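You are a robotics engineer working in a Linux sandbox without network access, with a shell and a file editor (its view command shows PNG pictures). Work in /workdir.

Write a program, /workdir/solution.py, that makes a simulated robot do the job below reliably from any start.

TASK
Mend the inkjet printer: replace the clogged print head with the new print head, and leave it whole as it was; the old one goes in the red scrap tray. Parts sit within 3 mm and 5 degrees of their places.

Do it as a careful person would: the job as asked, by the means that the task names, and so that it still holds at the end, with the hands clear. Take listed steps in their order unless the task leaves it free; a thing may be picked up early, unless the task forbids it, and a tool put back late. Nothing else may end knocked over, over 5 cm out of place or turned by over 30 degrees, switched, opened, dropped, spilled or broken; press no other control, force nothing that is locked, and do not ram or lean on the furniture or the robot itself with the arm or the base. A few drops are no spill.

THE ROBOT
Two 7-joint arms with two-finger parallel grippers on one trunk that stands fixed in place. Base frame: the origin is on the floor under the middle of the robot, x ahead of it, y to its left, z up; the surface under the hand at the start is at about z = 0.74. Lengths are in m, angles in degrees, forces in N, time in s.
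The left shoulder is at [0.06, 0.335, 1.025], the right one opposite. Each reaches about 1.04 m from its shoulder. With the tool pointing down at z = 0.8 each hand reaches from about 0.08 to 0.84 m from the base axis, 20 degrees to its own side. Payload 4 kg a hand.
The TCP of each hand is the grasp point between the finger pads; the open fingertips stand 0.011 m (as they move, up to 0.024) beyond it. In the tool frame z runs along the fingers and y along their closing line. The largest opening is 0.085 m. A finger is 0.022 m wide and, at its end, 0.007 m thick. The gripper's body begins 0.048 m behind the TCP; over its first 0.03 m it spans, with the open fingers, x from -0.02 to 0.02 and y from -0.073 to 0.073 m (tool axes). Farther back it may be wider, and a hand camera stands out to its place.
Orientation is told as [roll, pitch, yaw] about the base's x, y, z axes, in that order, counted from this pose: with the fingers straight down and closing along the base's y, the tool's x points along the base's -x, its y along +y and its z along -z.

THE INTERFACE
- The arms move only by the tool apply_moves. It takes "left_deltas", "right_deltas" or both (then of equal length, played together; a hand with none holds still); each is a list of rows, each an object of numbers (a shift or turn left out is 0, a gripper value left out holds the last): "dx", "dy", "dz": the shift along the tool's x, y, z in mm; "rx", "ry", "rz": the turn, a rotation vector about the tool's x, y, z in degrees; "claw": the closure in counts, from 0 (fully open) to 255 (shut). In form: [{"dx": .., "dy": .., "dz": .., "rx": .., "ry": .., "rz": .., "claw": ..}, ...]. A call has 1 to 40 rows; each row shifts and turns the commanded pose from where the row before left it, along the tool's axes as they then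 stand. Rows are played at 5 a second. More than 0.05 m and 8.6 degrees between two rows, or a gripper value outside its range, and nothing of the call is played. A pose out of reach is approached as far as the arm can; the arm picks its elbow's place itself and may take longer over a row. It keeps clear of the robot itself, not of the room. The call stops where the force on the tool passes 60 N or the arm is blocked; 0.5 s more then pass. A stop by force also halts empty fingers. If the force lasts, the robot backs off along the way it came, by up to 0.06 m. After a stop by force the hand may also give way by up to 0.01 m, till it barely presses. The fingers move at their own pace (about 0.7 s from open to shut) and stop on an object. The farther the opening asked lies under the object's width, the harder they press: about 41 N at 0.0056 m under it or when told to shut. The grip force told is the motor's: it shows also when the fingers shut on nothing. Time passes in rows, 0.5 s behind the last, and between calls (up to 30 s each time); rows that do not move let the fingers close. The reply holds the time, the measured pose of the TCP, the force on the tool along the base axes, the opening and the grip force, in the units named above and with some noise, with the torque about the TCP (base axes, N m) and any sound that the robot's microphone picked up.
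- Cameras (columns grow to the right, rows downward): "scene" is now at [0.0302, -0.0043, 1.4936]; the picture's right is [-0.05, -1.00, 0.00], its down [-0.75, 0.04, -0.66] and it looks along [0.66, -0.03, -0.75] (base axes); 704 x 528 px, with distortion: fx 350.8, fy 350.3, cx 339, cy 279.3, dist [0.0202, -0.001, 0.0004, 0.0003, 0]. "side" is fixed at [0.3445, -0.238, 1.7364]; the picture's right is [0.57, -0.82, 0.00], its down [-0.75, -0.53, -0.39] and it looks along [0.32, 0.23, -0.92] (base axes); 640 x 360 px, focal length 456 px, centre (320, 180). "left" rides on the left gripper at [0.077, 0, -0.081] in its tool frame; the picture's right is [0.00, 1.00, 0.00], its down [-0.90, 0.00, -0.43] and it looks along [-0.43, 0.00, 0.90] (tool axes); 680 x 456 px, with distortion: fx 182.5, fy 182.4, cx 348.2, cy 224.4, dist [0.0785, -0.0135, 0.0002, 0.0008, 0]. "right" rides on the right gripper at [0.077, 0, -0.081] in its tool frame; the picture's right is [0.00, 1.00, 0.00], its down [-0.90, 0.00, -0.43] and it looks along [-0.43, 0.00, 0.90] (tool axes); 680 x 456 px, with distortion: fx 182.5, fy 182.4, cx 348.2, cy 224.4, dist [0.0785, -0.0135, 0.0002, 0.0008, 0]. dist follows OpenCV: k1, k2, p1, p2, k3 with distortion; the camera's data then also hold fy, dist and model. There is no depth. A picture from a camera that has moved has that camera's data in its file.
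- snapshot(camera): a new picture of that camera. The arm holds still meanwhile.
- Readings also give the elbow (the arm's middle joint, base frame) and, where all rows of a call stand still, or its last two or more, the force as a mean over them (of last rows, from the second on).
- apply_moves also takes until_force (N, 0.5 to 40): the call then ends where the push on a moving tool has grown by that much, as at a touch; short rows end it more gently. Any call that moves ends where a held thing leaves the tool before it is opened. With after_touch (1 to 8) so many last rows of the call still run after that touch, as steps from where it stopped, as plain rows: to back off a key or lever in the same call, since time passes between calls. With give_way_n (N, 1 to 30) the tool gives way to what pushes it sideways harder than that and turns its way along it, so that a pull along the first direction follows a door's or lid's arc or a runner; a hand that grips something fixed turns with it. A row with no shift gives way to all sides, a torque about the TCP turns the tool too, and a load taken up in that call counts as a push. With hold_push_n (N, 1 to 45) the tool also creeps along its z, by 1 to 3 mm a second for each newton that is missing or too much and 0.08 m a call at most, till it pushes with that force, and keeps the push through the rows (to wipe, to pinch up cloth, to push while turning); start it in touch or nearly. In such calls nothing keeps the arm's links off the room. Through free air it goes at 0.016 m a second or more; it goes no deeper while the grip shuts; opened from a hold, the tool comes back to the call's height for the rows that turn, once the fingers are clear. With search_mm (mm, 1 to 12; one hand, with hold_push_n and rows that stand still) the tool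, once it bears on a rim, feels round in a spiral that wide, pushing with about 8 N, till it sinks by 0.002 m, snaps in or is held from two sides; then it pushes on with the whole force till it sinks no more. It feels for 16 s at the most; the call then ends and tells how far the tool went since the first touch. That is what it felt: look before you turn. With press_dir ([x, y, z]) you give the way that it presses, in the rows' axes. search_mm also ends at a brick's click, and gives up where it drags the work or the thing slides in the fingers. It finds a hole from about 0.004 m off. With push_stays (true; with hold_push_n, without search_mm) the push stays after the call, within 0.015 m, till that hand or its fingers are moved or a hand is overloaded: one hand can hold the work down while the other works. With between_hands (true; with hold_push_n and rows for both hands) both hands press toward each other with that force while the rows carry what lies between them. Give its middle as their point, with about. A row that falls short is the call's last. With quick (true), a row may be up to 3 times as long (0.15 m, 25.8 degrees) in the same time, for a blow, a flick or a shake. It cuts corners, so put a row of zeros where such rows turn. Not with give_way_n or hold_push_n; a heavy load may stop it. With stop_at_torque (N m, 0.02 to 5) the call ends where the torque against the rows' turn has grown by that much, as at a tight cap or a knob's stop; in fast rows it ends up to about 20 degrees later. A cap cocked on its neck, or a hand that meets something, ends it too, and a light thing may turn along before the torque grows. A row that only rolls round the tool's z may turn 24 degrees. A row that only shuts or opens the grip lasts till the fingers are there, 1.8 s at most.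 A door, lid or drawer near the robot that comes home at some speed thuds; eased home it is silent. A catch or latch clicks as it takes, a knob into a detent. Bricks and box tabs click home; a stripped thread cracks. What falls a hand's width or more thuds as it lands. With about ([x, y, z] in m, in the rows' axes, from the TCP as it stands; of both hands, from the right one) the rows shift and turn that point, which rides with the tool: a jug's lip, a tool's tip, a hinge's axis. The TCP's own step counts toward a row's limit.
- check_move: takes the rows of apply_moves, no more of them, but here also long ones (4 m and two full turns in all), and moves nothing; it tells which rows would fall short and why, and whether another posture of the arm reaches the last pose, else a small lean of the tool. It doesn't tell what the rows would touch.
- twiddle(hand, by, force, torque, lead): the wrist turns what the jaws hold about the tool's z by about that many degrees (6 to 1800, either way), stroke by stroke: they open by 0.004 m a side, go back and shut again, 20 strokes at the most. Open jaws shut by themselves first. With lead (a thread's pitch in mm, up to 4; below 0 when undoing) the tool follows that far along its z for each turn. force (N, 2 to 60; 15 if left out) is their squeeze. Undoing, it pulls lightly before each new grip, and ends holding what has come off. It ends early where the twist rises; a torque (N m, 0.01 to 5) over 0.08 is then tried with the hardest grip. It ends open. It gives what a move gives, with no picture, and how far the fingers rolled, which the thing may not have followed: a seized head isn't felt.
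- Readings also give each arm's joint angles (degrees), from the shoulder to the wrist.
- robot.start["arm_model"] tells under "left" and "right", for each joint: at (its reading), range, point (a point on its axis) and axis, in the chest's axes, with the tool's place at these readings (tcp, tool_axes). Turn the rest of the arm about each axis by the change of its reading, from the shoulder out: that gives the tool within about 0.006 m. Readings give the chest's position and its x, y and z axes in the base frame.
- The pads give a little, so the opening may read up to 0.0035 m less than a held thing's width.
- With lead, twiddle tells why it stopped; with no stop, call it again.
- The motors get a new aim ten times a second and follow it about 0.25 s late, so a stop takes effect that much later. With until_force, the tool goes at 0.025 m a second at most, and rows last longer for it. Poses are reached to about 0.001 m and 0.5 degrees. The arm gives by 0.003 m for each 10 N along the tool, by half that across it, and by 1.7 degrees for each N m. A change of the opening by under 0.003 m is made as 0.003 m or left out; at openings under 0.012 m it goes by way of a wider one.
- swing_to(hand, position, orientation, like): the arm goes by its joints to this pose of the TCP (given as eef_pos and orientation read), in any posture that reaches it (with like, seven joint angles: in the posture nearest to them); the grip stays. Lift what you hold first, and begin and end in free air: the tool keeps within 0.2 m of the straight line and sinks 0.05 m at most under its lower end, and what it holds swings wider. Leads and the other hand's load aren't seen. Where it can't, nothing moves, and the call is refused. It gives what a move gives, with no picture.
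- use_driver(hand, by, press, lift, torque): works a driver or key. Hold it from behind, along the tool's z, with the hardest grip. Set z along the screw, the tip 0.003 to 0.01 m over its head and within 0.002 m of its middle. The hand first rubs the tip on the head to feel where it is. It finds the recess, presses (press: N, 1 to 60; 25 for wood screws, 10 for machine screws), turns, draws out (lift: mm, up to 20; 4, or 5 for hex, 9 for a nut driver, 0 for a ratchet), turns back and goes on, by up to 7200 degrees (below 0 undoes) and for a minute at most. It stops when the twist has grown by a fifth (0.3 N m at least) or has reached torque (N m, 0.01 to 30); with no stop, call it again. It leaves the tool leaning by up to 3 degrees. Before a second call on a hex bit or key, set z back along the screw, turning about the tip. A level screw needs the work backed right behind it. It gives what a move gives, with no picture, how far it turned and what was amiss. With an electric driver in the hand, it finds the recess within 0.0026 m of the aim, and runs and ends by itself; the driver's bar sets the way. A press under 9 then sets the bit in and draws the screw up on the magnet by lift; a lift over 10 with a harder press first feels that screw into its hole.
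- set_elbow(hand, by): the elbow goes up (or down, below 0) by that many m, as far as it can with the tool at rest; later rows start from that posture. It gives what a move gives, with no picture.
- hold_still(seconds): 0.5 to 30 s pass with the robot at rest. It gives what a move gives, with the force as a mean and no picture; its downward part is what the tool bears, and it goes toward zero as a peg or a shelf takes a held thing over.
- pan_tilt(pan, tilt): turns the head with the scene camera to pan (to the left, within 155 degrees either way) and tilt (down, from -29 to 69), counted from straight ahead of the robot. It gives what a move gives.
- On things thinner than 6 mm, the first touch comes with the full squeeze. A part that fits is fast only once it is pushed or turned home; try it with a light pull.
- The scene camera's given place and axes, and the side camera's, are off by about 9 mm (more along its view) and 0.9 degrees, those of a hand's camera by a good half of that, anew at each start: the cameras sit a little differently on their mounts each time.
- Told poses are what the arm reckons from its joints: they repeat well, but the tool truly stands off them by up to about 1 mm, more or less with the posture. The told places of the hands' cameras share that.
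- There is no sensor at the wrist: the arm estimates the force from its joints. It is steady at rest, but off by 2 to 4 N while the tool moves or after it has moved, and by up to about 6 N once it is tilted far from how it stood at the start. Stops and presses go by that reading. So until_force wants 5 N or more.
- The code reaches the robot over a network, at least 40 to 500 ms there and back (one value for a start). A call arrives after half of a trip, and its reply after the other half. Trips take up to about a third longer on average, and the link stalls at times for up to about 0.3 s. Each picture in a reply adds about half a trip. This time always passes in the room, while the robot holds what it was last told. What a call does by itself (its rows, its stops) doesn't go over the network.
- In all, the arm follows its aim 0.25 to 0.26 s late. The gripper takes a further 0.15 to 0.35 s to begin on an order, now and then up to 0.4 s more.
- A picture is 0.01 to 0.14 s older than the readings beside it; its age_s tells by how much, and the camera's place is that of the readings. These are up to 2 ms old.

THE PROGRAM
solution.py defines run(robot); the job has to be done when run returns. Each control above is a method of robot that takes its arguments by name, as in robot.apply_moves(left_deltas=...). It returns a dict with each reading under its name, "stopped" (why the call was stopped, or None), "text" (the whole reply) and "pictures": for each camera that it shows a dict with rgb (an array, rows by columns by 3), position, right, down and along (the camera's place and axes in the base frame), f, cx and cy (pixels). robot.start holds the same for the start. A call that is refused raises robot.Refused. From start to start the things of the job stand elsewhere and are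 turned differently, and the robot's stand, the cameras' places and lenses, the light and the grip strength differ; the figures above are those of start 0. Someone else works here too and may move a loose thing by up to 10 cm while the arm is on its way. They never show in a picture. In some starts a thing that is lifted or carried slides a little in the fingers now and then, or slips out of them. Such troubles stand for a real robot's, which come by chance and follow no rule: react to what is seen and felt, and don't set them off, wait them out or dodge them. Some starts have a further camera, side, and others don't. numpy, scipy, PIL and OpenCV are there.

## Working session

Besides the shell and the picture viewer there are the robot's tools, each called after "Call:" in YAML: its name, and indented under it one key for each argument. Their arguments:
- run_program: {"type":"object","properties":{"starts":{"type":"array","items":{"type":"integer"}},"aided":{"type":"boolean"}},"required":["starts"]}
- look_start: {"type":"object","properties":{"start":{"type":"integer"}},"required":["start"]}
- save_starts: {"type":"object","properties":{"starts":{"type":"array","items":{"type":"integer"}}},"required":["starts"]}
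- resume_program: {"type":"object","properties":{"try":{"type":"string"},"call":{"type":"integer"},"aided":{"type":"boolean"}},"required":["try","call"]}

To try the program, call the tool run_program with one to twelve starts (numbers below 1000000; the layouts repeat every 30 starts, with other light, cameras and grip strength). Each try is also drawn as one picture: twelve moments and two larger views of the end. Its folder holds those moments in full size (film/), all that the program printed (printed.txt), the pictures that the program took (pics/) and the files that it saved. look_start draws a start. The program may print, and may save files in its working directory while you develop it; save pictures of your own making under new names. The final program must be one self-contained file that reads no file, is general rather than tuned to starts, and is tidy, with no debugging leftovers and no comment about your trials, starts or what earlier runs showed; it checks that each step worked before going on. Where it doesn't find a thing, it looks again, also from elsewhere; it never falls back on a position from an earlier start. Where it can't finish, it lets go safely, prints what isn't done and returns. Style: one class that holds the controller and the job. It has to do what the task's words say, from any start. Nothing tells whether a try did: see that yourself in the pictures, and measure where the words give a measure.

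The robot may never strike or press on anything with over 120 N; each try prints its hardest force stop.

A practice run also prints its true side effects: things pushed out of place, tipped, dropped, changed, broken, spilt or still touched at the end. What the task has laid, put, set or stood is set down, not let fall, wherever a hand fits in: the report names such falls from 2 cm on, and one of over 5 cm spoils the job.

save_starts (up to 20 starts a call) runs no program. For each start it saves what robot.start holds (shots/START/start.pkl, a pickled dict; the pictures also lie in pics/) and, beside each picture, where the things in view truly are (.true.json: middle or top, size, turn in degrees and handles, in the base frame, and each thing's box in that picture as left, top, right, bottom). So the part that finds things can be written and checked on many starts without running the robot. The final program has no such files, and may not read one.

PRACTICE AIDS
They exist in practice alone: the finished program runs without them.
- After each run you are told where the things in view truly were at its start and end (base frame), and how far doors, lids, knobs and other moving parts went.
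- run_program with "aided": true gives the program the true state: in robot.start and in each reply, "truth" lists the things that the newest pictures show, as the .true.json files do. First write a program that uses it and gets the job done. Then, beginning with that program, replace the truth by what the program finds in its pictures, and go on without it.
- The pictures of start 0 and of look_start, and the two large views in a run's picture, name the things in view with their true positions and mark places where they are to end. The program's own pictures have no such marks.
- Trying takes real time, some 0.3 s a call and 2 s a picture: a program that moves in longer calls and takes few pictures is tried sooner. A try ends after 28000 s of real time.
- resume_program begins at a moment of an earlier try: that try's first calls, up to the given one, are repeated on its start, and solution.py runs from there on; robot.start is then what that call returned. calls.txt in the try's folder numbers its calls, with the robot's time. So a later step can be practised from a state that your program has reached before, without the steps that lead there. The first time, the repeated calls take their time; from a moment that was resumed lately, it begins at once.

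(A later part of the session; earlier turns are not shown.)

```bash
cd /workdir; cat dev/e7.py; cat dev/h.py; cat dev/cal.py
```

```text
import numpy as np, cv2, pickle
from scipy.spatial.transform import Rotation as Rot
DOWN = np.diag([-1.0, 1.0, -1.0])
def spin(deg): return Rot.from_euler('z', deg, degrees=True).as_matrix()
def tool(yaw, rx=0., ry=0.): return spin(yaw) @ Rot.from_rotvec([rx, ry, 0], degrees=True).as_matrix() @ DOWN
def split(R):
    M = R @ DOWN; q = Rot.from_matrix(M).as_quat(); yaw = np.degrees(2*np.arctan2(q[2], q[3]))
    return np.r_[yaw, Rot.from_matrix(spin(-yaw) @ M).as_rotvec(degrees=True)[:2]]
UP=np.array([0,0,1.])
NAMES=dict(colour='colour ink cartridge',black='black ink cartridge',old='clogged print head',new='new print head',tray='red scrap tray',printer='inkjet printer')
class Job:
    def __init__(s, robot):
        s.r=robot; s.last=robot.start; s.truth={}; s.n=0; s.note(robot.start); s.aim={h:s.pose(h) for h in ('left','right')}
    def note(s, rep):
        if 'left_eef_pos' in rep: s.last=rep
        for o in rep.get('truth') or []: s.truth[o['name']]=o
        return rep
    def T(s,n): return s.truth[NAMES[n]]
    def pt(s,n,tag=''):
        o=s.T(n); print('   TRUE',tag,n,o['centre'],o['yaw'],o['tilt'])
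    def pose(s,h): return np.array(s.last[h+'_eef_pos']), Rot.from_euler('xyz',s.last[h+'_orientation'],degrees=True).as_matrix()@DOWN
    def rows(s,h,pts,step,turn=8.):
        p,R=s.aim[h]; a=split(R); sg=1 if h=='right' else -1
        j7=s.last[h+'_joint angles'][6]; sh=np.array([0.06,-0.335*sg,1.025]); out=[]
        az=lambda p,R: np.degrees(np.arctan2(*(p-0.31*R[:,2]-sh)[1::-1]))
        for q,Q in pts:
            q=np.array(q,float); Q=R if Q is None else Q; b=split(Q)
            d=(b[0]-a[0]+180)%360-180; j=j7+sg*(d-(az(q,Q)-az(p,R)))
            if abs(j)>180 and abs(d)>20: d-=sg*360*np.sign(j); j-=360*np.sign(j)
            b[0]=a[0]+d; j7=j
            n=max(1,int(np.ceil(max(np.linalg.norm(q-p)/step,(abs(d)+np.linalg.norm(b[1:]-a[1:]))/turn))))
            for i in range(1,n+1):
                N=tool(*(a+(b-a)*i/n))
                out.append(dict(zip(('dx','dy','dz','rx','ry','rz'),map(float,np.r_[R.T@(q-p)*1000/n,Rot.from_matrix(R.T@N).as_rotvec(degrees=True)])))); R=N
            p,a=q,b
        return out,(p,R)
    def go(s,h,*pts,step=0.04,claw=None,**kw):
        pts=[p if isinstance(p,tuple) else (p,None) for p in pts]
        rows,end=s.rows(h,pts,step); p0=s.aim[h][0]
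        if not kw: rows+=[{'dx':0.}]*2
        if claw is not None: rows[0]['claw']=claw
        while rows:
            s.note(s.r.apply_moves(**{h+'_deltas':rows[:40]},**kw)); rows=rows[40:]
            if s.last['stopped']: break
        p,R=s.pose(h)
        if s.last['stopped'] and len(pts)==1 and np.linalg.norm(end[0]-p0)>1e-4:
            u=(end[0]-p0)/np.linalg.norm(end[0]-p0); end=(p0+u*(u@(p-p0)),end[1])
        if np.linalg.norm(p-end[0])>0.045 or np.degrees(Rot.from_matrix(R.T@end[1]).magnitude())>5: print('RESYNC'); end=(p,R)
        s.aim[h]=end; s.show(h,'go %s'%np.round(pts[-1][0],4))
        if 'left the tool' in (s.last['stopped'] or ''): raise LookupError(h)
        return not s.last['stopped']
    def show(s,h,tag=''):
        l=s.last
        print(tag,'| t',l['t'],h[0],l[h+'_eef_pos'],l[h+'_orientation'],'F',l[h+'_force'],'w',l[h+'_gripper_width'],l[h+'_grasp_force'],'j7',l[h+'_joint angles'][6],(l['stopped'] or '')[:110],l.get('heard',''))
    def claw(s,h,c):
        s.note(s.r.apply_moves(**{h+'_deltas':[dict(claw=c)]})); s.show(h,'claw %d'%c)
    def snap(s,cam,name):
        rep=s.note(s.r.snapshot(camera=cam)); p=rep['pictures'][cam]; s.n+=1; name='%02d_%s'%(s.n,name)
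        pickle.dump(dict(p,hand=cam,rep={k:v for k,v in s.last.items() if k!='pictures'},truth=rep.get('truth')),open(name+'.pkl','wb')); cv2.imwrite(name+'.png',p['rgb'][...,::-1])
    def grasp(s,n,tilt=0,turn=0):
        o=s.T(n); c=np.array(o['centre']); y=o['yaw']
        if n in('old','new'): return c+spin(y)@[0,-0.028,0.032], tool(y+180)
        return c+UP*0.0335, tool(y+180)
    def pull(s,n):
        h='right'; g,R=s.grasp(n); cl=175 if n=='old' else 50
        s.go(h,(g+UP*0.06,R),claw=cl); s.snap(h,'above_'+n); s.pt(n,'above')
        s.go(h,g+UP*0.015); s.go(h,g,step=0.01,until_force=8); s.claw(h,255)
        for i in range(8):
            s.go(h,s.aim[h][0]+UP*0.003)
            print('      left F',s.last['left_force'])
            if 'pop' in s.last['text']: break
        else: raise SystemExit('no pop')
        s.go(h,g+UP*0.065,step=0.02); s.snap(h,'held_'+n); s.pt(n,'pulled'); s.pt('printer')
        return g
    def hold(s):
        H=np.r_[s.T('printer')['centre'][:2],0]+[-0.024,0,0]; h='left'
        lean=Rot.from_rotvec(np.radians(38)*np.array([-np.sin(np.radians(125)),np.cos(np.radians(125)),0])).as_matrix()
        R=lean@tool(35); tip=H+[-0.092,0.06,0.824+0.004]; g=tip-R[:,2]*0.024
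        s.go(h,(g+UP*0.08,R),g+UP*0.012,claw=255); s.snap('scene','hold'); s.go(h,g-UP*0.01,step=0.004,until_force=6)
        s.go(h,s.aim[h][0]-UP*0.004); s.go(h,s.aim[h][0]-UP*0.003); s.snap('right','hold')
    def put(s,h,n,g,R,cl):
        p=s.aim[h][0]; via=[]
        if h=='left':
            H=np.array(s.T('printer')['centre']); w=np.array([H[0]-0.22,H[1]+0.29,0.875]); via=[np.r_[p[:2]-[0.02,0],0.875],w]; p=w
        s.go(h,*via,(np.r_[g[:2],p[2]],R),g+UP*0.012); s.snap(h,'put_'+n); s.pt(n,'put')
        s.go(h,g-UP*0.01,step=0.004,until_force=6); s.claw(h,cl); s.go(h,g+UP*0.05); s.snap(h,'laid_'+n); s.pt(n,'laid')
    def pick(s,h,n,g,R,cl,lift):
        s.go(h,(g-R[:,2]*0.06,R),claw=cl); c=np.array(s.T(n)['centre']); s.snap(h,'above_'+n); s.pt(n,'above')
        if np.linalg.norm(c-s.T(n)['centre'])>0.004: print('MOVED'); return False
        s.go(h,g-R[:,2]*0.012); s.go(h,g,step=0.01,until_force=8); s.snap(h,'at_'+n); s.pt(n,'at')
        if np.linalg.norm(c-s.T(n)['centre'])>0.004: print('MOVED late'); s.go(h,g-R[:,2]*0.06); return False
        s.claw(h,255); s.go(h,g+UP*lift); s.snap(h,'held_'+n); s.pt(n,'lifted'); return True
    def ferry(s,n,to,z):
        h='left'
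        for k in range(3):
            o=s.T(n); c=np.array(o['centre']); y=o['yaw']; best=None
            for t in (0,90,180,270):
                for tilt in range(-40,41,5):
                    R=tool(y+t,0,tilt); tab=c+spin(y)@[0,-0.028,0.009+0.011*abs(np.sin(np.radians(tilt)))]; g=tab-R[:,2]*0.023
                    w=g-0.31*R[:,2]+UP*0.05-[0.06,0.335,1.025]; yy=(y+t+25)%360
                    cost=abs(tilt)+1000*max(0,np.linalg.norm(w)-0.705)*10+(8 if t%180 else 0)+(100 if not 25<yy<320 else 0)
                    if best is None or cost<best[0]: best=cost,t,tilt,g,R
            _,t,tilt,g,R=best; print('ferry',n,best[:3])
            s.go(h,(np.r_[g[:2]-R[:2,2]*0.12-[0.04,0],0.92],R))
            if s.pick(h,n,g,R,110 if t%180 else 160,0.055): break
        best=None
        for y2 in range(-120,100,15) if n=='new' else range(-180,180,15):
            R2=spin(y2-y)@R; g2=np.r_[to[:2],z+0.025]+spin(y2-y)@(g-c); yy=(y2+t+50)%360
            cost=abs(yy-180)*0.2+ (R2[:2,2]@(np.array([0.06,0.335])-to[:2]))*300+abs(y2+90)*0.05
            if best is None or cost<best[0]: best=cost,g2,R2,y2
        print('to',best[3])
        s.put(h,n,best[1],best[2],110 if t%180 else 160)
        s.go(h,np.r_[best[1][:2],0.93],(np.array([0.4,0.35,1.0]),tool(90)))
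    def insert(s,n,g0):
        h='right'; cl=160 if n=='new' else 30
        for k in range(3):
            g,R=s.grasp(n); s.go(h,(np.r_[g[:2],0.93],R))
            if s.pick(h,n,g,R,cl,0.04): break
        s.go(h,np.r_[g[:2],g0[2]+0.065],(g0+UP*0.065,tool(90)),g0+UP*(0.04 if n=='new' else 0.03 if n=='black' else 0.06)); s.snap(h,'over_'+n); s.pt(n,'over')
        s.go(h,g0-UP*0.004,step=0.004,until_force=8); s.snap(h,'touch_'+n); s.pt(n,'touch')
        for i in range(9):
            s.go(h,s.aim[h][0]-UP*0.002)
            if 'click' in s.last['text'] or s.last[h+'_force'][2]>42: break
        s.snap(h,'in_'+n); s.pt(n,'pressed')
        s.go(h,s.pose(h)[0]+UP*0.002); s.claw(h,175 if n=='new' else 50); s.go(h,g0+UP*0.06); s.snap(h,'done_'+n); s.pt(n,'done')

class Job2(Job):
    def F(s,h): return np.array(s.last[h+'_force'])
    def press(s):
        R=s.aim['left'][1]
        s.note(s.r.apply_moves(left_deltas=[{'dx':0.}]*5,hold_push_n=18,press_dir=[float(v) for v in R.T@-UP],push_stays=True)); s.show('left','PRESS'); print(s.last['text'][:300])
    def strain(s,dz,word,limit):
        h='right'; f0=s.f0
        for i in range(18):
            f=s.F(h)-f0; s.go(h,s.aim[h][0]+np.r_[np.clip(f[:2]*0.00015,-.001,.001)+[0.07*dz,0],dz])
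            if word in s.last['text']: print('   ',word.upper(),'after',round(f[2],1),'left F',s.last['left_force'],s.last['left_eef_pos']); return True
            if abs(s.F(h)[2])>limit: break
        print('    NO',word); return False
    def pull(s,n):
        h='right'; g,R=s.grasp(n); cl=175 if n=='old' else 50; s.cur=n
        s.go(h,(g+UP*0.06,R),claw=cl); s.snap(h,'above_'+n); s.pt(n,'above')
        s.go(h,g+UP*0.015); s.go(h,g,step=0.01,until_force=8); s.f0=s.F(h); s.claw(h,255); s.press()
        if not s.strain(0.003,'pop',50): raise SystemExit
        s.go(h,g+UP*0.062,step=0.02); s.snap(h,'held_'+n); s.pt(n,'pulled'); s.pt('printer')
        return g
    def insert(s,n):
        h='right'; cl=160 if n=='new' else 30; s.cur=n
        for k in range(3):
            g,R=s.grasp(n); s.go(h,(np.r_[g[:2],0.93],R))
            if s.pick(h,n,g,R,cl,0.04): break
        g0=np.r_[s.T('printer')['centre'][:2],0]+[-0.024,0,0]+dict(new=[-.028,0,.867],black=[.005,.016,.8835],colour=[.005,-.011,.8835])[n]
        s.go(h,np.r_[g[:2],g0[2]+0.065],(g0+UP*0.065,tool(90)),g0+UP*(0.045 if n=='new' else 0.04 if n=='black' else 0.06)); s.snap(h,'over_'+n); s.pt(n,'over')
        e=np.array(s.T(n)['centre'])-s.aim[h][0]; g0[1]-=e[1]; s.go(h,np.r_[g0[:2],s.aim[h][0][2]])
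        s.go(h,g0-UP*0.004,step=0.004,until_force=8); s.f0=s.F(h)
        s.strain(-0.003,'snap',50)
        s.snap(h,'in_'+n); s.pt(n,'pressed')
        s.go(h,s.pose(h)[0]+UP*0.001); s.claw(h,175 if n=='new' else 50); s.go(h,g0+UP*0.06); s.snap(h,'done_'+n); s.pt(n,'done'); s.pt('printer')
    def survey(s,h,c,tag):
        s.claw(h,0)
        for y in (90,170,250):
            s.go(h,(np.r_[c[:2],0.95]-tool(y)[:,0]*0.02,tool(y))); s.snap(h,tag)

def lean(az,t): return Rot.from_rotvec(np.radians(t)*np.array([-np.sin(np.radians(az)),np.cos(np.radians(az)),0])).as_matrix()
def run(robot):
    s=Job2(robot); h='right'; H=np.array(s.T('old')['centre']); H[2]=0
    rng=np.random.default_rng(int(abs(s.last['left_eef_pos'][0])*1e4))
    s.go('left',(np.array([0.4,0.4,1.0]),tool(90))); s.go(h,(np.array([0.35,-0.5,1.0]),tool(90))); s.snap('scene','scene')
    sh=np.array([0.06,-0.335,0]); u=sh-H; a=np.clip(np.arctan2(-u[1],-u[0])*1.6,0,np.radians(42)); u=-np.array([np.cos(a),np.sin(a),0])
    t=next(t for t in np.arange(0,.3,.005) if np.linalg.norm(H+u*t+[.005,.016,0]-sh)<0.53)
    g=H+[-0.092,-0.116*np.tan(a),0.824+0.006]
    s.go(h,(g+UP*0.12,tool(90)),claw=120); s.snap(h,'ledge'); s.go(h,g+UP*0.03); s.go(h,g,step=0.01,until_force=8); s.snap(h,'atledge'); s.claw(h,255)
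    for k in range(4): s.go(h,g+u*t*(k+1)/4,step=0.01)
    s.claw(h,120); s.go(h,s.aim[h][0]+UP*0.12); s.snap(h,'dragged'); s.pt('printer'); print('WANT',H+u*t+[.024,0,0])
    H=np.array(s.T('printer')['centre'])-[.024,0,0]; H[2]=0; s.claw(h,0)
    for y,d,ry in ((90,(0,-.02,.98),0),(180,(-.03,0,.95),0),(250,(0,0,.95),0),(135,(0,.03,.94),-25)):
        s.go(h,(H+d,tool(y,0,ry))); s.snap(h,'cal')
    s.go(h,(np.r_[H[:2],.95],tool(90)))
    print(s.last['right_elbow']); s.note(robot.set_elbow(hand=h,by=-0.1)); s.show(h,'ELBOW'); print(s.last['right_elbow'],s.last['right_joint angles'],s.last['text'][-300:])
    for i,n in enumerate(('colour','black','old')):
        s.go('left',(np.array([0.4,0.2,1.0]),tool(60))); s.hold()
        try:
            s.pull(n); print('ELB',s.last['right_elbow'],s.last['right_joint angles'])
            s.go('left',s.aim['left'][0]+UP*0.1,(np.array([0.4,0.35,1.0]),tool(90)))
            if SHOW:
                c=np.array([0.40,-0.08,0.98]); R=lean(90,60)@tool(90); s.go('left',(c+[0,0.085,-0.02],R),claw=0)
                s.go(h,c+[0,-0.03,0])
                for y in (90,150,210,270,330):
                    s.go(h,(c+[0,-0.03,0],lean(-90,35)@tool(y))); s.snap('left','show_'+n)
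                s.go('left',(np.array([0.4,0.35,1.0]),tool(90)))
                s.go(h,(c+[0,-0.03,0],tool(180)),(np.r_[H[:2],0.95],tool(90)))
            if n=='old' or rng.random()<0.5:
                q=H+[rng.uniform(-0.09,-0.03),rng.uniform(-0.12,0.12)*(n!='old'),0.94 if n!='old' else 0.92]; R=tool(90)
            else:
                q=H+[-0.17,(-0.12,0.1)[i],0.94]; R=tool(90+rng.uniform(-30,30),rng.uniform(-40,40),rng.uniform(-20,20))
            s.go(h,(q,R))
            try: s.go(h,q+[-0.03,0,0],step=0.02,claw=0)
            except LookupError: pass
        except LookupError as e: print('NATURAL DROP')
        p=s.pose(h)[0]; s.go(h,(np.r_[p[:2],0.98],tool(90))); s.snap(h,'drop_'+n); s.pt(n,'dropped')
        s.go('left',np.r_[s.pose('left')[0][:2],1.0],(np.array([0.4,0.35,1.0]),tool(90)))
        c=np.array(s.T(n)['centre']); s.claw(h,0)
        for y in (90,170,250):
            s.go(h,(np.r_[c[:2],0.93 if c[2]>0.785 else 0.9]-tool(y)[:,0]*0.02,tool(y))); s.snap(h,'drop_'+n)
        s.go(h,s.aim[h][0]+UP*0.05,(np.array([0.35,-0.5,1.0]),tool(90))); s.snap('scene','drop_'+n)
        s.go(h,(np.r_[H[:2],.97],tool(90)))
SHOW=True
import sys,glob,pickle,json,os,time
import numpy as np, cv2
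def src(*names):
    return ''.join(open(f).read() for f in sorted(glob.glob('/workdir/src/*.py')) if not names or os.path.basename(f)[0] in names)
NAMES={'colour cartridge':'colour ink cartridge','black cartridge':'black ink cartridge','old head':'clogged print head','new head':'new print head','tray':'red scrap tray','printer':'inkjet printer'}
def load(f): return pickle.load(open(f if f.endswith('.pkl') else f+'.pkl','rb'))
from scipy.spatial.transform import Rotation as Rot
def tcp(rep,h):
    T=np.eye(4); T[:3,3]=rep[h+'_eef_pos']; T[:3,:3]=Rot.from_euler('xyz',rep[h+'_orientation'],degrees=True).as_matrix()@np.diag([-1.,1,-1]); return T
def truth(p,name):
    for o in p['truth'] or []:
        if o['name']==NAMES[name]:
            T=np.eye(4); T[:3,3]=o['centre']; T[:3,:3]=Rot.from_euler('z',o['yaw']+90,degrees=True).as_matrix()
            if name=='printer': T[:3,3]-=T[:3,0]*0.024; T[2,3]=0.74
            if name=='tray': T[2,3]=0.74
            return T
def view_of(G,p,corr=np.eye(4)):
    bl=[(G['gripper_shape'](p['rep'][h+'_gripper_width']),tcp(p['rep'],h)) for h in ('left','right')]
    return G['make_view'](p,corr,bl)
def overlay(G,view,things,draw=None,sc=2,box=None,gain=150,span=2):
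    im=np.clip(view.image[...,::-1]*gain,0,255).astype(np.uint8)
    if box is None: box=(0,0,im.shape[1],im.shape[0])
    x0,y0,x1,y1=box; im=cv2.copyMakeBorder(im,300,300,300,300,0)[y0+300:y1+300,x0+300:x1+300]
    im=cv2.resize(im,None,fx=sc,fy=sc,interpolation=cv2.INTER_CUBIC)
    for t in (things if draw is None else draw):
        m=G['match_edges'](view,*t,things,span); px=(G['project'](view,m.points)-(x0,y0)+.5)*sc-.5
        for q,s,o in zip(px,m.strength,m.offsets):
            if 0<=q[0]<im.shape[1]-1 and 0<=q[1]<im.shape[0]-1: cv2.circle(im,(int(q[0]*16),int(q[1]*16)),12,(0,255,0) if s>.4 and abs(o)<.8 else (0,0,255),-1,cv2.LINE_AA,4)
    return im
def around(G,view,point,r):
    u,v=np.clip(G['project'](view,np.array(point)[None])[0],0,(view.image.shape[1],view.image.shape[0])).round().astype(int); return (u-r,v-r,u+r,v+r)
def sheet(ims,cols,out='/workdir/pics/m.png',names=None):
    h=max(i.shape[0] for i in ims);w=max(i.shape[1] for i in ims)
    ims=[cv2.copyMakeBorder(i,0,h-i.shape[0],0,w-i.shape[1],0) for i in ims]
    for i,n in zip(ims,names or []): cv2.putText(i,n,(3,14),0,0.5,(0,255,255),1)
    while len(ims)%cols: ims.append(ims[0]*0)
    cv2.imwrite(out,np.vstack([np.hstack(ims[i:i+cols]) for i in range(0,len(ims),cols)]))
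def show(T): return 'p %s r %s'%((T[:3,3]*1e3).round(1),Rot.from_matrix(T[:3,:3]).as_rotvec(degrees=True).round(2))
np.set_printoptions(suppress=True,linewidth=200)
def ortho(G,view,pose,axis,level,lo,hi,res=3,gain=150,gridmm=10):
    ax=[k for k in range(3) if k!=axis]
    a=np.arange(lo[0],hi[0],1/res); b=np.arange(lo[1],hi[1],1/res)
    P=np.zeros((len(a),len(b),3)); P[...,ax[0]]=a[:,None]; P[...,ax[1]]=b[None]; P[...,axis]=level
    px=G['project'](view,G['place'](pose,P.reshape(-1,3)*1e-3)).reshape(len(a),len(b),2).astype(np.float32)
    im=np.clip(cv2.remap(view.image,px,None,cv2.INTER_CUBIC)[...,::-1]*gain,0,255).astype(np.uint8)
    for x in range(int(np.ceil(lo[0]/gridmm))*gridmm,int(hi[0]),gridmm):
        r=int((x-lo[0])*res); im[r,::5]=(0,255,0); cv2.putText(im,str(x),(0,r),0,0.33,(0,0,255),1)
    for y in range(int(np.ceil(lo[1]/gridmm))*gridmm,int(hi[1]),gridmm):
        c=int((y-lo[1])*res); im[::5,c]=(0,255,0); cv2.putText(im,str(y),(c,im.shape[0]-3),0,0.33,(0,0,255),1)
    return im
def dataset(G,pat='*',hand='right'):
    """yields (file, picture, view, {name: pose}) with the true poses of upright things"""
    C=load('/workdir/dev/cal')
    for d,(P,mt) in C.items():
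        known={}
        for f in sorted(glob.glob(f'/workdir/runs/{d}/*.pkl')):
            p=load(f)
            for n in NAMES:
                T=truth(p,n)
                if T is not None:
                    o=[o for o in p['truth'] if o['name']==NAMES[n]][0]
                    if o['tilt']<=2: known[n]=T
                    else: known.pop(n,None)
            import fnmatch
            if p['hand']==hand and fnmatch.fnmatch(os.path.basename(f)[3:-4],pat): yield d[4:]+'/'+os.path.basename(f)[:-4],p,view_of(G,p,mt if hand=='right' else np.eye(4)),dict(known)
def shot(i,cam='scene'):
    s=pickle.load(open(f'/workdir/shots/{i}/start.pkl','rb'))
    return dict(s['pictures'][cam],hand=cam,rep=s,truth=json.load(open(f'/workdir/shots/{i}/pics/000_{cam}.true.json'))['things'])
from h import *
G={}; exec(src('a','b','c'),G); globals().update({k:v for k,v in G.items() if k[0]!='_'})
out={}
for d in sorted(glob.glob('../runs/008*')+glob.glob('../runs/01[01]*')):
    ps=[load(f) for f in sorted(glob.glob(f'{d}/*_cal.pkl')+glob.glob(f'{d}/*_v.pkl'))]
    ps=[p for p in ps if p['hand']=='right' and truth(p,'printer') is not None]
    vs=[view_of(G,p) for p in ps]; P=truth(ps[0],'printer')
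    grp=[(SHAPES[n],P@SEATS[n]) for n in ('colour cartridge','black cartridge','old head')]+[(SHAPES['printer'],P)]
    t=time.time(); mo,mt,sc=fit(vs,grp,[],(1,1,.5,.02,.02,.02),P@rigid((0,0,.13)),(4,4,10,.7,.7,.7),spans=(12,8,6,4,3,2,2))
    print(d,len(ps),show(inverse(P)@mo@P),'mount',show(mt),round(sc,2),round(time.time()-t,1))
    out[d.split('/')[-1]]=(mo@P,mt)
pickle.dump(out,open('cal.pkl','wb'))
```

View /workdir/start0/pics/000_scene.png

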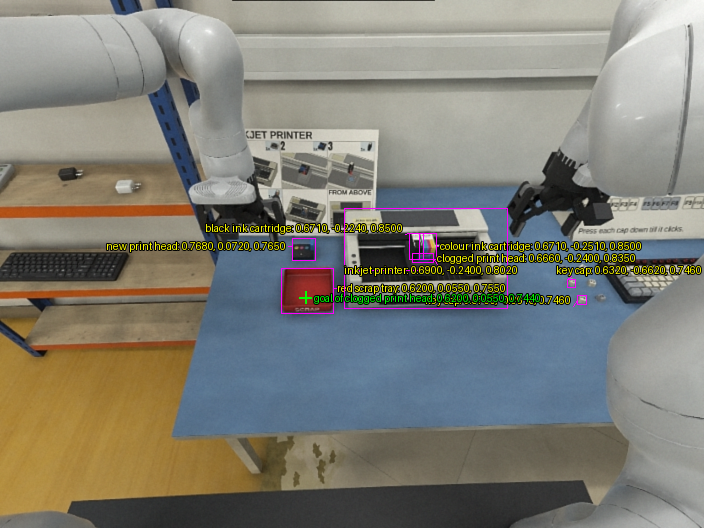

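```bash
cd /workdir; cat dev/t7.py dev/t9.py dev/t11.py; cat shots/0/pics/000_scene.true.json | head -c 3500; echo; ls runs/010_start4 | head -100 | tr '\n' ' '; cat runs/010_start4/printed.txt | head -120
```

```text
from h import *
G={}; exec(src('a','b','c','d'),G); globals().update({k:v for k,v in G.items() if k[0]!='_'})
flat=relief([]); none=np.zeros(MAP_SHAPE,bool); FLAT=(15,15,.3,.05,.05,5)
ps=[(int(f.split('start')[1].split('/')[0]),load(f)) for f in sorted(glob.glob('../runs/01*/01_scene.pkl'))]+[(i,shot(i)) for i in range(0,30,3)]
ims=[]
for i,p in ps:
    p['truth']=p['truth']+[o for f in glob.glob(f'../shots/{i}/pics/*.true.json') for o in json.load(open(f))['things']]
    t=time.time(); v=view_of(G,p); weigh(v,[],none); t1=time.time()
    c=search([v],SHAPES['printer'],rigid(turn=np.arange(-20,21,5)[:,None]*UP),grid(np.arange(.35,.95,.015),np.arange(-.6,.6,.015)),flat,3); t2=time.time()
    P=truth(p,'printer'); res=[]
    if P is None: P=truth(p,'old head'); P[2,3]=.74
    for T in c:
        grp=[(SHAPES['printer'],T)]+[(SHAPES[n],T@SEATS[n]) for n in ('colour cartridge','black cartridge','old head')]
        mo,_,sc=fit([v],grp,[],FLAT,T); res.append((sc,mo@T))
    sc,T=max(res,key=lambda r:r[0]); print(i,'printer',show(inverse(P)@T),[float(round(r[0],2)) for r in res],'t %.1f %.1f %.1f'%(t1-t,t2-t1,time.time()-t2))
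    grp=[(SHAPES['printer'],P)]+[(SHAPES[n],P@SEATS[n]) for n in ('colour cartridge','black cartridge','old head')]
    _,mt,sc=fit([v],grp,[],(0,)*6,P,(8,8,15,.9,.9,.9),spans=(12,8,5,3,2,2)); v.pose=v.pose@mt
    things=grp; bulk=none
    for n in ('tray','new head'):
        t=time.time(); weigh(v,things,bulk); pl=grid(np.arange(.3,1.,.008),np.arange(-.7,.7,.008)); pl=pl[~map_at(bulk,pl)]
        c=search([v],SHAPES[n],rigid(turn=np.arange(0,360 if n!='tray' else 90,15)[:,None]*UP),pl,flat,4); res=[]
        for T in c:
            mo,_,sc=fit([v],[(SHAPES[n],T)],things,FLAT,T,spans=(3,2,2)); res.append((sc,colour_agreement([v],(SHAPES[n],mo@T),things),mo@T))
        sc,ca,T=max(res,key=lambda r:r[0]*r[1]); Q=truth(p,n)
        print('    ',n,show(inverse(Q)@T) if Q is not None else None,[(float(round(r[0],2)),float(round(r[1],2))) for r in res],'t %.1f'%(time.time()-t)); things=things+[(SHAPES[n],T)]
        hh,bulk=chart_clutter(v,things)
    H=np.maximum(hh,relief(things))
    if len(ims)<6: ims.append(cv2.resize(cv2.applyColorMap(np.uint8(np.clip((H-.74)*900,0,255)),cv2.COLORMAP_JET).transpose(1,0,2)[::-1,::-1].copy(),None,fx=.55,fy=.55))
sheet(ims,3)
from h import *
G={}; exec(src('a','b','c','d'),G); globals().update({k:v for k,v in G.items() if k[0]!='_'})
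print({n:len(s.rests) for n,s in SHAPES.items()})
C=load('cal'); none=np.zeros(MAP_SHAPE,bool); ims=[]; FLAT=(8,8,1.5,.5,.5,8); FREE=(8,8,8,10,10,10)
found={}
for d,n,ks,seated in (('011_start18','colour cartridge',(19,20,21),('black cartridge','old head')),('011_start18','black cartridge',(33,34,35),('old head',)),('011_start18','old head',(47,48,49),()),('010_start3','old head',(26,27,28),())):
    ps=[load(glob.glob(f'../runs/{d}/{k}_*.pkl')[0]) for k in ks]; P,mt=C[d]
    vs=[view_of(G,p,mt if p['hand']=='right' else np.eye(4)) for p in ps]
    o=[o for p in ps for o in p['truth'] if o['name']==NAMES[n]][0]; c=np.array(o['centre'])
    others=[(SHAPES['printer'],P)]+[(SHAPES[m],P@SEATS[m]) for m in seated]+[(SHAPES[m],T) for (dd,m),T in found.items() if dd==d]
    T=[truth(p,'tray') for p in ps if truth(p,'tray') is not None]
    if T: others.append((SHAPES['tray'],T[0]))
    t=time.time(); H=relief(others)
    for v in vs: weigh(v,others,none)
    pl=grid(*[np.arange(-.13,.13,.006)]*2)+c[:2]+(.03,-.04); print(d,n,ps[0]['hand'],o['centre'],o['yaw'],o['tilt'],'prep %.1f'%(time.time()-t))
    for tag,views,turns,slack in (('one',vs[:1],with_yaws(SHAPES[n].rests),FLAT),('flat',vs,with_yaws(SHAPES[n].rests),FLAT),('all',vs,ALL_TURNS,FREE)):
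        t=time.time(); r=recognise(views,SHAPES[n],turns,pl,H,others,slack)
        print('  ',tag,show(r.pose),'e %.2f c %.2f o %.2f t %.1f'%(r.edges,r.colours,r.odds,time.time()-t))
        if tag=='flat': r2=refine(vs,SHAPES[n],r.pose,others,FREE); print('   freed',show(r2.pose),'e %.2f c %.2f'%(r2.edges,r2.colours))
    found[d,n]=r.pose
    ims+=[overlay(G,v,others+[(SHAPES[n],r.pose)],[(SHAPES[n],r.pose)],sc=2,box=around(G,v,c,60)) for v in vs]
sheet(ims,6)
from h import *
G={}; exec(src('a','b','c','d'),G); globals().update({k:v for k,v in G.items() if k[0]!='_'})
none=np.zeros(MAP_SHAPE,bool); rng=np.random.default_rng(0)
SL=grid(np.arange(-12,13,2.),[0],np.arange(-6,17,2.),[0],np.arange(-24,25,4.),[0]); SLIDES=rigid(SL[:,:3]*MM,SL[:,3:])
for pat in ('held_*','over_*'):
  for f,p,v,K in dataset(G,pat):
    n={'colour':'colour cartridge','black':'black cartridge','old':'old head','new':'new head'}[f.split('_')[-1]]
    if truth(p,n) is None or n not in K or f[:6] in('start5','start7'): continue
    tool=tcp(p['rep'],'right'); oth=[(SHAPES[m],T) for m,T in K.items() if m!=n]
    t=time.time(); weigh(v,oth,none); guess=tool@rigid(np.r_[rng.uniform(-.007,.007),0,rng.uniform(-.008,0)],(0,rng.uniform(-10,10),0))@inverse(tool)@K[n]
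    r=best_sighting([v],SHAPES[n],shortlist([v],SHAPES[n],tool@SLIDES@inverse(tool)@guess,3),oth,(4,.5,3,.15,4,.3),tool)
    print(f,show(inverse(K[n])@r.pose),'e %.2f c %.2f o %.2f t %.1f'%(r.edges,r.colours,r.odds,time.time()-t))
{"time_s": 0.0, "things": [{"name": "new print head", "centre": [0.768, 0.072, 0.765], "size": [0.053, 0.064, 0.05], "yaw": -1.0, "tilt": 0, "foot_top_z": [0.74, 0.79], "box": [292, 238, 315, 260]}, {"name": "black ink cartridge", "centre": [0.671, -0.224, 0.85], "size": [0.021, 0.053, 0.052], "yaw": -90.0, "tilt": 0, "foot_top_z": [0.824, 0.876], "box": [409, 233, 423, 259]}, {"name": "colour ink cartridge", "centre": [0.671, -0.251, 0.85], "size": [0.031, 0.053, 0.052], "yaw": -90.0, "tilt": 0, "foot_top_z": [0.824, 0.876], "box": [419, 233, 436, 259]}, {"name": "clogged print head", "centre": [0.666, -0.24, 0.835], "size": [0.053, 0.064, 0.05], "yaw": -90.0, "tilt": 0, "foot_top_z": [0.81, 0.86], "box": [412, 253, 433, 262]}, {"name": "scrap tray", "top": [0.62, 0.055, 0.744], "size": [0.124, 0.124], "yaw": -90.0}, {"name": "red scrap tray", "centre": [0.62, 0.055, 0.755], "size": [0.13, 0.13, 0.03], "yaw": -90.0, "tilt": 0, "foot_top_z": [0.74, 0.77], "box": [281, 268, 333, 313]}, {"name": "inkjet printer", "centre": [0.69, -0.24, 0.802], "size": [0.38, 0.25, 0.125], "yaw": -90.0, "tilt": 0, "foot_top_z": [0.74, 0.865], "box": [344, 208, 507, 308]}, {"name": "key cap", "centre": [0.573, -0.661, 0.746], "size": [0.018, 0.018, 0.012], "yaw": -116.0, "tilt": 0, "foot_top_z": [0.74, 0.751], "box": [577, 295, 586, 304]}, {"name": "key cap", "centre": [0.632, -0.662, 0.746], "size": [0.018, 0.018, 0.012], "yaw": -125.0, "tilt": 0, "foot_top_z": [0.74, 0.751], "box": [567, 279, 575, 287]}]}
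01_scene.pkl 01_scene.png 02_cal.pkl 02_cal.png 03_cal.pkl 03_cal.png 04_cal.pkl 04_cal.png 05_cal.pkl 05_cal.png 06_hold.pkl 06_hold.png 07_hold.pkl 07_hold.png 08_above_colour.pkl 08_above_colour.png 09_held_colour.pkl 09_held_colour.png 10_put_colour.pkl 10_put_colour.png 11_laid_colour.pkl 11_laid_colour.png 12_above_black.pkl 12_above_black.png 13_held_black.pkl 13_held_black.png 14_put_black.pkl 14_put_black.png 15_laid_black.pkl 15_laid_black.png 16_above_old.pkl 16_above_old.png 17_held_old.pkl 17_held_old.png 18_put_old.pkl 18_put_old.png 19_laid_old.pkl 19_laid_old.png 20_scene.pkl 20_scene.png 21_above_old.pkl 21_above_old.png 22_at_old.pkl 22_at_old.png 23_held_old.pkl 23_held_old.png 24_put_old.pkl 24_put_old.png 25_laid_old.pkl 25_laid_old.png 26_above_new.pkl 26_above_new.png 27_at_new.pkl 27_at_new.png 28_held_new.pkl 28_held_new.png 29_put_new.pkl 29_put_new.png 30_laid_new.pkl 30_laid_new.png 31_scene.pkl 31_scene.png 32_above_new.pkl 32_above_new.png 33_at_new.pkl 33_at_new.png 34_held_new.pkl 34_held_new.png 35_over_new.pkl 35_over_new.png 36_in_new.pkl 36_in_new.png 37_done_new.pkl 37_done_new.png 38_above_black.pkl 38_above_black.png 39_at_black.pkl 39_at_black.png 40_held_black.pkl 40_held_black.png 41_over_black.pkl 41_over_black.png 42_in_black.pkl 42_in_black.png 43_done_black.pkl 43_done_black.png 44_above_colour.pkl 44_above_colour.png 45_at_colour.pkl 45_at_colour.png 46_held_colour.pkl 46_held_colour.png 47_over_colour.pkl 47_over_colour.png 48_in_colour.pkl 48_in_colour.png 49_done_colour.pkl 49_done_colour.png calls.txt film go [0.4 0.4 1. ] | t 3.4 l [0.4, 0.4, 1.0006] [-0.1, 0.2, 89.7] F [-0.4, -0.2, -0.8] w 0.0852 0.1 j7 100.0  
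go [ 0.4  -0.45  1.  ] | t 11.2 r [0.3996, -0.4502, 1.0005] [-0.1, -0.1, 90.1] F [0.4, -0.2, -1.2] w 0.0852 0.0 j7 -70.1  
go [ 0.616 -0.16   1.   ] | t 14.4 r [0.6156, -0.1595, 0.9997] [0.0, -0.1, 90.2] F [-0.7, 0.9, -0.9] w 0.0852 0.1 j7 -110.2  
go [ 0.586 -0.14   0.95 ] | t 18.0 r [0.5855, -0.1399, 0.9502] [0.0, 0.0, -179.7] F [0.2, -0.3, -0.4] w 0.0852 0.1 j7 -32.9  
go [ 0.616 -0.14   0.95 ] | t 21.0 r [0.6153, -0.1401, 0.95] [0.1, 0.1, -110.1] F [-0.5, -1.2, 0.2] w 0.0852 0.0 j7 31.9  
go [ 0.616 -0.11   0.94 ] | t 25.2 r [0.6155, -0.1096, 0.94] [0.0, -0.1, 134.9] F [0.6, 0.3, -0.8] w 0.0852 0.0 j7 -74.6  
go [ 0.616 -0.14   0.95 ] | t 27.6 r [0.6155, -0.1395, 0.9501] [-0.1, -0.3, 90.0] F [0.2, -0.1, -2.5] w 0.0852 0.0 j7 -112.0  
go [ 0.5155 -0.0679  0.8589] | t 31.6 l [0.5149, -0.0676, 0.8595] [-38.2, 0.0, 34.8] F [-0.8, 3.4, -0.2] w 0.0 33.8 j7 89.2  
go [ 0.5155 -0.0679  0.8369] | t 33.6 l [0.5148, -0.0681, 0.8453] [-38.1, 0.0, 34.8] F [-0.2, 5.2, 1.8] w 0.0 33.9 j7 89.1 stopped in row 6 (left hand): the force on the tool changed by as much as was asked; the commanded pose now li 
go [ 0.5155 -0.0679  0.8413] | t 34.8 l [0.5151, -0.0682, 0.8452] [-38.4, 0.0, 34.8] F [-1.8, 6.8, 6.9] w 0.0 33.7 j7 89.1  
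go [ 0.5155 -0.0679  0.8383] | t 36.0 l [0.5151, -0.0682, 0.8452] [-38.6, 0.0, 34.8] F [-3.3, 8.6, 11.8] w 0.0 33.6 j7 89.1  
go [ 0.621  -0.151   0.9435] | t 37.4 r [0.62, -0.1508, 0.9436] [-0.1, -0.2, 90.0] F [1.0, 0.1, 0.1] w 0.0684 0.1 j7 -110.7  
   TRUE above colour [0.621, -0.151, 0.85] -90.0 0
go [ 0.621  -0.151   0.8985] | t 39.0 r [0.6199, -0.1503, 0.8986] [-0.1, -0.2, 90.0] F [-0.6, -1.5, 2.1] w 0.0684 0.1 j7 -110.9  
go [ 0.621  -0.151   0.8835] | t 40.2 r [0.6199, -0.15, 0.8837] [-0.1, -0.2, 90.0] F [-1.0, -0.9, 0.9] w 0.0684 0.0 j7 -110.9  
claw 255 | t 41.9 r [0.6209, -0.1503, 0.8836] [-0.3, -0.2, 90.0] F [0.8, -1.7, 0.3] w 0.0532 41.6 j7 -110.9  
PRESS | t 43.5 l [0.5151, -0.0681, 0.8451] [-38.9, 0.0, 34.7] F [-5.2, 10.4, 17.8] w 0.0 33.7 j7 89.1  
t: 43.5
left_eef_pos: [0.5151, -0.0681, 0.8451]
left_orientation: [-38.9, 0.0, 34.7]
left_force: [-5.2, 10.4, 17.8]
left_mean force: [-5.12, 10.28, 17.02]
left_still pressing with: 18
left_wrist_torque: [-0.68, 0.34, 0.07]
left_gripper_width: 0.0
left_grasp_force: 33.7
left_joint angles: [21.7, 39.9
go [ 0.6216 -0.1512  0.8865] | t 44.7 r [0.6209, -0.1503, 0.8836] [-0.3, -0.2, 90.0] F [2.6, -1.5, -4.2] w 0.0532 41.5 j7 -110.8  
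go [ 0.6223 -0.1513  0.8895] | t 45.9 r [0.621, -0.1503, 0.8836] [-0.2, -0.2, 90.0] F [-0.1, -1.6, -13.8] w 0.0532 41.3 j7 -110.8  
go [ 0.6227 -0.1514  0.8925] | t 47.1 r [0.621, -0.1503, 0.8836] [-0.2, -0.3, 90.0] F [-1.0, 0.9, -18.2] w 0.0532 42.1 j7 -110.8  
go [ 0.6229 -0.1511  0.8955] | t 49.1 r [0.6219, -0.151, 0.8946] [-0.2, -0.3, 90.0] F [0.4, 0.6, -0.6] w 0.0532 41.4 j7 -110.6  pop
    POP after -19.1 left F [-5.1, 10.4, 18.2] [0.5151, -0.0681, 0.8451]
go [ 0.621  -0.151   0.9455] | t 51.4 r [0.6208, -0.1507, 0.9459] [-0.2, -0.2, 90.0] F [0.0, -0.4, -0.9] w 0.0532 41.5 j7 -110.2  
   TRUE pulled colour [0.621, -0.151, 0.912] -90.0 0
   TRUE  printer [0.64, -0.14, 0.802] -90.0 0
go [ 0.406  -0.31    0.8115] | t 54.8 r [0.4056, -0.3091, 0.8101] [-0.2, -0.2, 90.0] F [0.9, -0.8, 0.0] w 0.0532 41.2 j7 -98.6  
   TRUE put colour [0.406, -0.31, 0.777] -90.0 0
go [ 0.406  -0.31    0.7895] | t 56.6 r [0.4055, -0.3084, 0.7997] [-0.2, -0.2, 90.0] F [0.0, 0.2, -1.4] w 0.0532 42.0 j7 -98.7 stopped in row 5 (right hand): the force on the tool changed by as much as was asked; the commanded pose now l 
claw 30 | t 57.9 r [0.4065, -0.3096, 0.7998] [-0.3, -0.2, 90.0] F [0.0, 0.9, -1.6] w 0.0751 0.1 j7 -98.6  
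go [ 0.406  -0.31    0.8495] | t 59.2 r [0.4058, -0.3089, 0.8495] [-0.3, -0.2, 90.0] F [-0.8, 0.0, -0.8] w 0.0751 0.1 j7 -97.1  
   TRUE laid colour [0.406, -0.31, 0.766] -90.0 0
go [ 0.406 -0.31   0.93 ] | t 61.0 r [0.4059, -0.3101, 0.9299] [-0.3, -0.2, 90.0] F [-0.3, -0.1, 0.1] w 0.0751 0.0 j7 -94.9  
go [ 0.621  -0.124   0.9435] | t 63.7 r [0.6204, -0.123, 0.9443] [-0.2, -0.2, 90.0] F [1.2, 0.2, 2.3] w 0.0691 0.1 j7 -112.9  
   TRUE above black [0.621, -0.124, 0.85] -90.0 0
go [ 0.621  -0.124   0.8985] | t 65.2 r [0.6209, -0.1227, 0.8996] [-0.2, -0.2, 90.0] F [0.5, 1.7, 1.0] w 0.0691 0.1 j7 -113.1  
go [ 0.621  -0.124   0.8835] | t 66.5 r [0.6209, -0.1233, 0.8843] [-0.2, -0.2, 90.0] F [0.1, -1.4, 1.1] w 0.0691 0.1 j7 -113.0  
claw 255 | t 68.2 r [0.621, -0.1232, 0.8844] [-0.4, -0.2, 90.0] F [1.5, -2.3, 0.3] w 0.0532 42.0 j7 -113.1  
PRESS | t 69.8 l [0.5152, -0.0682, 0.8451] [-38.9, 0.0, 34.7] F [-5.0, 9.9, 17.6] w 0.0 33.6 j7 89.1  
t: 69.8
left_eef_pos: [0.5152, -0.0682, 0.8451]
left_orientation: [-38.9, 0.0, 34.7]
left_force: [-5.0, 9.9, 17.6]
left_mean force: [-4.89, 10.07, 17.78]
left_still pressing with: 18
left_wrist_torque: [-0.57, 0.22, 0.16]
left_gripper_width: 0.0
left_grasp_force: 33.6
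left_joint angles: [21.7, 39.9,
go [ 0.6214 -0.1242  0.8865] | t 71.0 r [0.621, -0.1232, 0.8844] [-0.3, -0.2, 90.0] F [-1.1, -2.6, -6.4] w 0.0532 41.7 j7 -113.1  
go [ 0.6214 -0.1244  0.8895] | t 72.2 r [0.6211, -0.1232, 0.8844] [-0.3, -0.2, 90.0] F [-1.3, 0.0, -12.9] w 0.0532 41.6 j7 -113.0  
go [ 0.6214 -0.1242  0.8925] | t 73.4 r [0.6211, -0.1232, 0.8844] [-0.3, -0.2, 90.0] F [-0.9, -1.0, -17.2] w 0.0532 40.7 j7 -113.0  
go [ 0.6215 -0.1241  0.8955] | t 74.6 r [0.6221, -0.1235, 0.8971] [-0.1, -0.3, 89.9] F [-0.2, -0.7, -0.2] w 0.0532 41.9 j7 -112.8  pop
    POP after -18.3 left F [-4.8, 10.1, 17.6] [0.5153, -0.0682, 0.8451]
go [ 0.621  -0.124   0.9455] | t 76.2 r [0.6207, -0.1233, 0.9469] [-0.1, -0.3, 90.0] F [-0.4, -2.7, -0.4] w 0.0532 41.7 j7 -113.1  
   TRUE pulled black [0.62, -0.124, 0.912] -90.0 1
   TRUE  printer [0.64, -0.14, 0.802] -90.0 0
go [ 0.406  -0.22    0.8115] | t 79.4 r [0.4062, -0.2189, 0.8119] [-0.1, -0.2, 89.9] F [0.5, -0.5, -0.5] w 0.0532 41.9 j7 -113.6  
   TRUE put black [0.406, -0.219, 0.777] -90.0 1
go [ 0.406  -0.22    0.7895] | t 81.1 r [0.4066, -0.2181, 0.8014] [-0.1, -0.2, 89.9] F [-0.2, -1.1, 0.1] w 0.0532 42.0 j7 -113.8 stopped in row 5 (right hand): the force on the tool changed by as much as was asked; the commanded pose now l 
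claw 30 | t 82.3 r [0.4065, -0.2189, 0.8016] [-0.1, -0.2, 89.9] F [-0.6, -0.5, -0.2] w 0.0751 0.0 j7 -113.7  
go [ 0.406  -0.22    0.8495] | t 83.7 r [0.4061, -0.2187, 0.8496] [-0.1, -0.2, 89.9] F [0.2, 0.4, 0.6] w 0.0748 0.1 j7 -112.2  
   TRUE laid black [0.406, -0.219, 0.766] -90.0 0
go [ 0.406 -0.22   0.93 ] | t 85.5 r [0.4056, -0.2192, 0.9299] [-0.1, -0.2, 89.9] F [-0.5, -0.3, 0.3] w 0.0748 0.0 j7 -110.1  
go [ 0.588 -0.14   0.927] | t 87.5 r [0.5883, -0.1393, 0.9273] [0.1, -0.2, 90.0] F [-1.2, -0.8, -1.0] w 0.0264 0.1 j7 -112.7  
   TRUE above old [0.616, -0.14, 0.835] -90.0 0
go [ 0.588 -0.14   0.882] | t 89.1 r [0.588, -0.1386, 0.8822] [0.0, -0.2, 90.0] F [1.3, 0.0, -0.4] w 0.0264 0.0 j7 -112.9  
go [ 0.588 -0.14   0.867] | t 90.3 r [0.588, -0.1392, 0.8673] [0.0, -0.2, 90.0] F [1.2, -0.5, -0.5] w 0.0264 0.2 j7 -112.8  
claw 255 | t 91.7 r [0.5882, -0.1391, 0.8676] [-0.1, -0.2, 90.0] F [3.1, -0.5, 1.1] w 0.0084 41.9 j7 -112.9  
PRESS | t 93.3 l [0.5153, -0.0683, 0.8451] [-38.9, 0.0, 34.7] F [-4.9, 10.4, 18.4] w 0.0 33.5 j7 89.1  
t: 93.3
left_eef_pos: [0.5153, -0.0683, 0.8451]
left_orientation: [-38.9, 0.0, 34.7]
left_force: [-4.9, 10.4, 18.4]
left_mean force: [-4.78, 9.93, 17.69]
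left_still pressing with: 18
left_wrist_torque: [-0.63, 0.31, 0.0]
left_gripper_width: 0.0
left_grasp_force: 33.5
left_joint angles: [21.7, 39.9, 
go [ 0.5887 -0.14    0.87  ] | t 94.5 r [0.5882, -0.1391, 0.8677] [0.0, -0.2, 90.0] F [0.9, -0.7, -7.6] w 0.0084 41.9 j7 -112.8  
go [ 0.5888 -0.14    0.873 ] | t 95.8 r [0.5889, -0.139, 0.868] [0.4, -0.2, 90.0] F [1.4, -0.6, -14.1] w 0.0084 41.7 j7 -112.7  
go [ 0.5891 -0.14    0.876 ] | t 97.0 r [0.5892, -0.1391, 0.8688] [0.6, -0.2, 90.0] F [2.0, 0.0, -16.0] w 0.0084 41.9 j7 -112.5  
go [ 0.5894 -0.14    0.879 ] | t 98.2 r [0.5898, -0.1389, 0.8696] [0.8, -0.2, 90.0] F [2.7, 0.4, -18.8] w 0.0084 42.1 j7 -112.4  
go [ 0.5898 -0.1398  0.882 ] | t 99.4 r [0.5902, -0.1384, 0.8857] [0.3, -0.2, 90.0] F [-4.7, -2.0, 0.0] w 0.0089 41.8 j7 -112.5  pop
    POP after -18.3 left F [-5.1, 8.8, 17.4] [0.5155, -0.0683, 0.8452]
go [ 0.588 -0.14   0.929] | t 101.0 r [0.5882, -0.14, 0.93] [0.0, -0.2, 90.0] F [1.6, -0.8, -1.4] w 0.0084 41.8 j7 -113.0  
   TRUE pulled old [0.616, -0.141, 0.897] -90.0 1
   TRUE  printer [0.64, -0.14, 0.802] -90.0 0
go [0.4  0.35 1.  ] | t 105.4 l [0.3995, 0.3502, 0.9961] [-0.2, 0.1, 89.7] F [-0.9, -0.5, 0.3] w 0.0 33.7 j7 90.7  
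go [ 0.368 -0.02   0.809] | t 108.4 r [0.3685, -0.0198, 0.8096] [0.1, -0.2, 89.9] F [0.4, 0.8, -0.4] w 0.0084 41.6 j7 -141.2  
   TRUE put old [0.396, -0.021, 0.776] -90.0 1
go [ 0.368 -0.02   0.787] | t 110.2 r [0.3683, -0.0194, 0.7979] [-0.1, -0.3, 89.9] F [-1.4, -1.1, 2.2] w 0.0084 41.8 j7 -141.3 stopped in row 5 (right hand): the force on the tool changed by as much as was asked; the commanded pose now l 
claw 160 | t 111.5 r [0.3684, -0.0193, 0.7979] [-0.1, -0.3, 90.0] F [-0.6, -0.7, 1.2] w 0.0312 0.1 j7 -141.3  
go [ 0.368 -0.02   0.847] | t 112.9 r [0.3684, -0.0199, 0.8473] [-0.1, -0.3, 90.0] F [-0.1, -0.8, 1.6] w 0.0312 0.1 j7 -140.0  
   TRUE laid old [0.396, -0.02, 0.765] -90.0 0
go [ 0.4 -0.4  1. ] | t 116.7 r [0.4003, -0.4003, 0.9986] [-0.2, -0.3, 89.9] F [0.1, 0.8, -0.5] w 0.0312 0.0 j7 -76.1  
ferry old (0, 0, 0)
go [ 0.328 -0.02   0.92 ] | t 122.5 l [0.3264, -0.0195, 0.9158] [0.2, -0.1, -90.3] F [-0.8, 1.5, 0.3] w 0.0 34.2 j7 -143.4  
go [ 0.368 -0.02   0.857] | t 123.9 l [0.3663, -0.0199, 0.8527] [0.2, -0.1, -90.3] F [-1.5, 2.3, -0.2] w 0.0319 0.0 j7 -140.2  
   TRUE above old [0.396, -0.02, 0.765] -90.0 0
go [ 0.368 -0.02   0.809] | t 125.5 l [0.3665, -0.0197, 0.805] [0.2, -0.1, -90.3] F [-0.9, -0.3, 0.0] w 0.0319 0.1 j7 -140.1  
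go [ 0.368 -0.02   0.797] | t 126.6 l [0.3665, -0.0198, 0.7927] [0.2, 0.0, -90.3] F [-1.2, 0.7, 0.8] w 0.0319 0.1 j7 -140.0  
   TRUE at old [0.396, -0.02, 0.765] -90.0 0
claw 255 | t 128.2 l [0.3667, -0.0199, 0.7931] [0.2, -0.1, -90.3] F [-0.7, 0.8, 0.8] w 0.0084 41.7 j7 -140.0  
go [ 0.368 -0.02   0.852] | t 129.6 l [0.3661, -0.0198, 0.8482] [0.2, -0.1, -90.3] F [0.8, 0.1, -1.8] w 0.0084 41.4 j7 -139.5  
   TRUE lifted old [0.394, -0.02, 0.821] -90.0 1
to 135
go [0.5898 0.1748 0.813 ] | t 135.8 l [0.5892, 0.1747, 0.809] [0.0, 0.2, 135.0] F [-0.7, -0.6, -2.1] w 0.0084 41.8 j7 6.7  
   TRUE put old [0.57, 0.155, 0.781] 135.0 0
go [0.5898 0.1748 0.791 ] | t 137.7 l [0.5884, 0.1743, 0.7971] [0.0, 0.1, 135.0] F [0.6, 0.8, -0.3] w 0.0084 41.5 j7 6.3 stopped in row 6 (left hand): the force on the tool changed by as much as was asked; the commanded pose now li 
```

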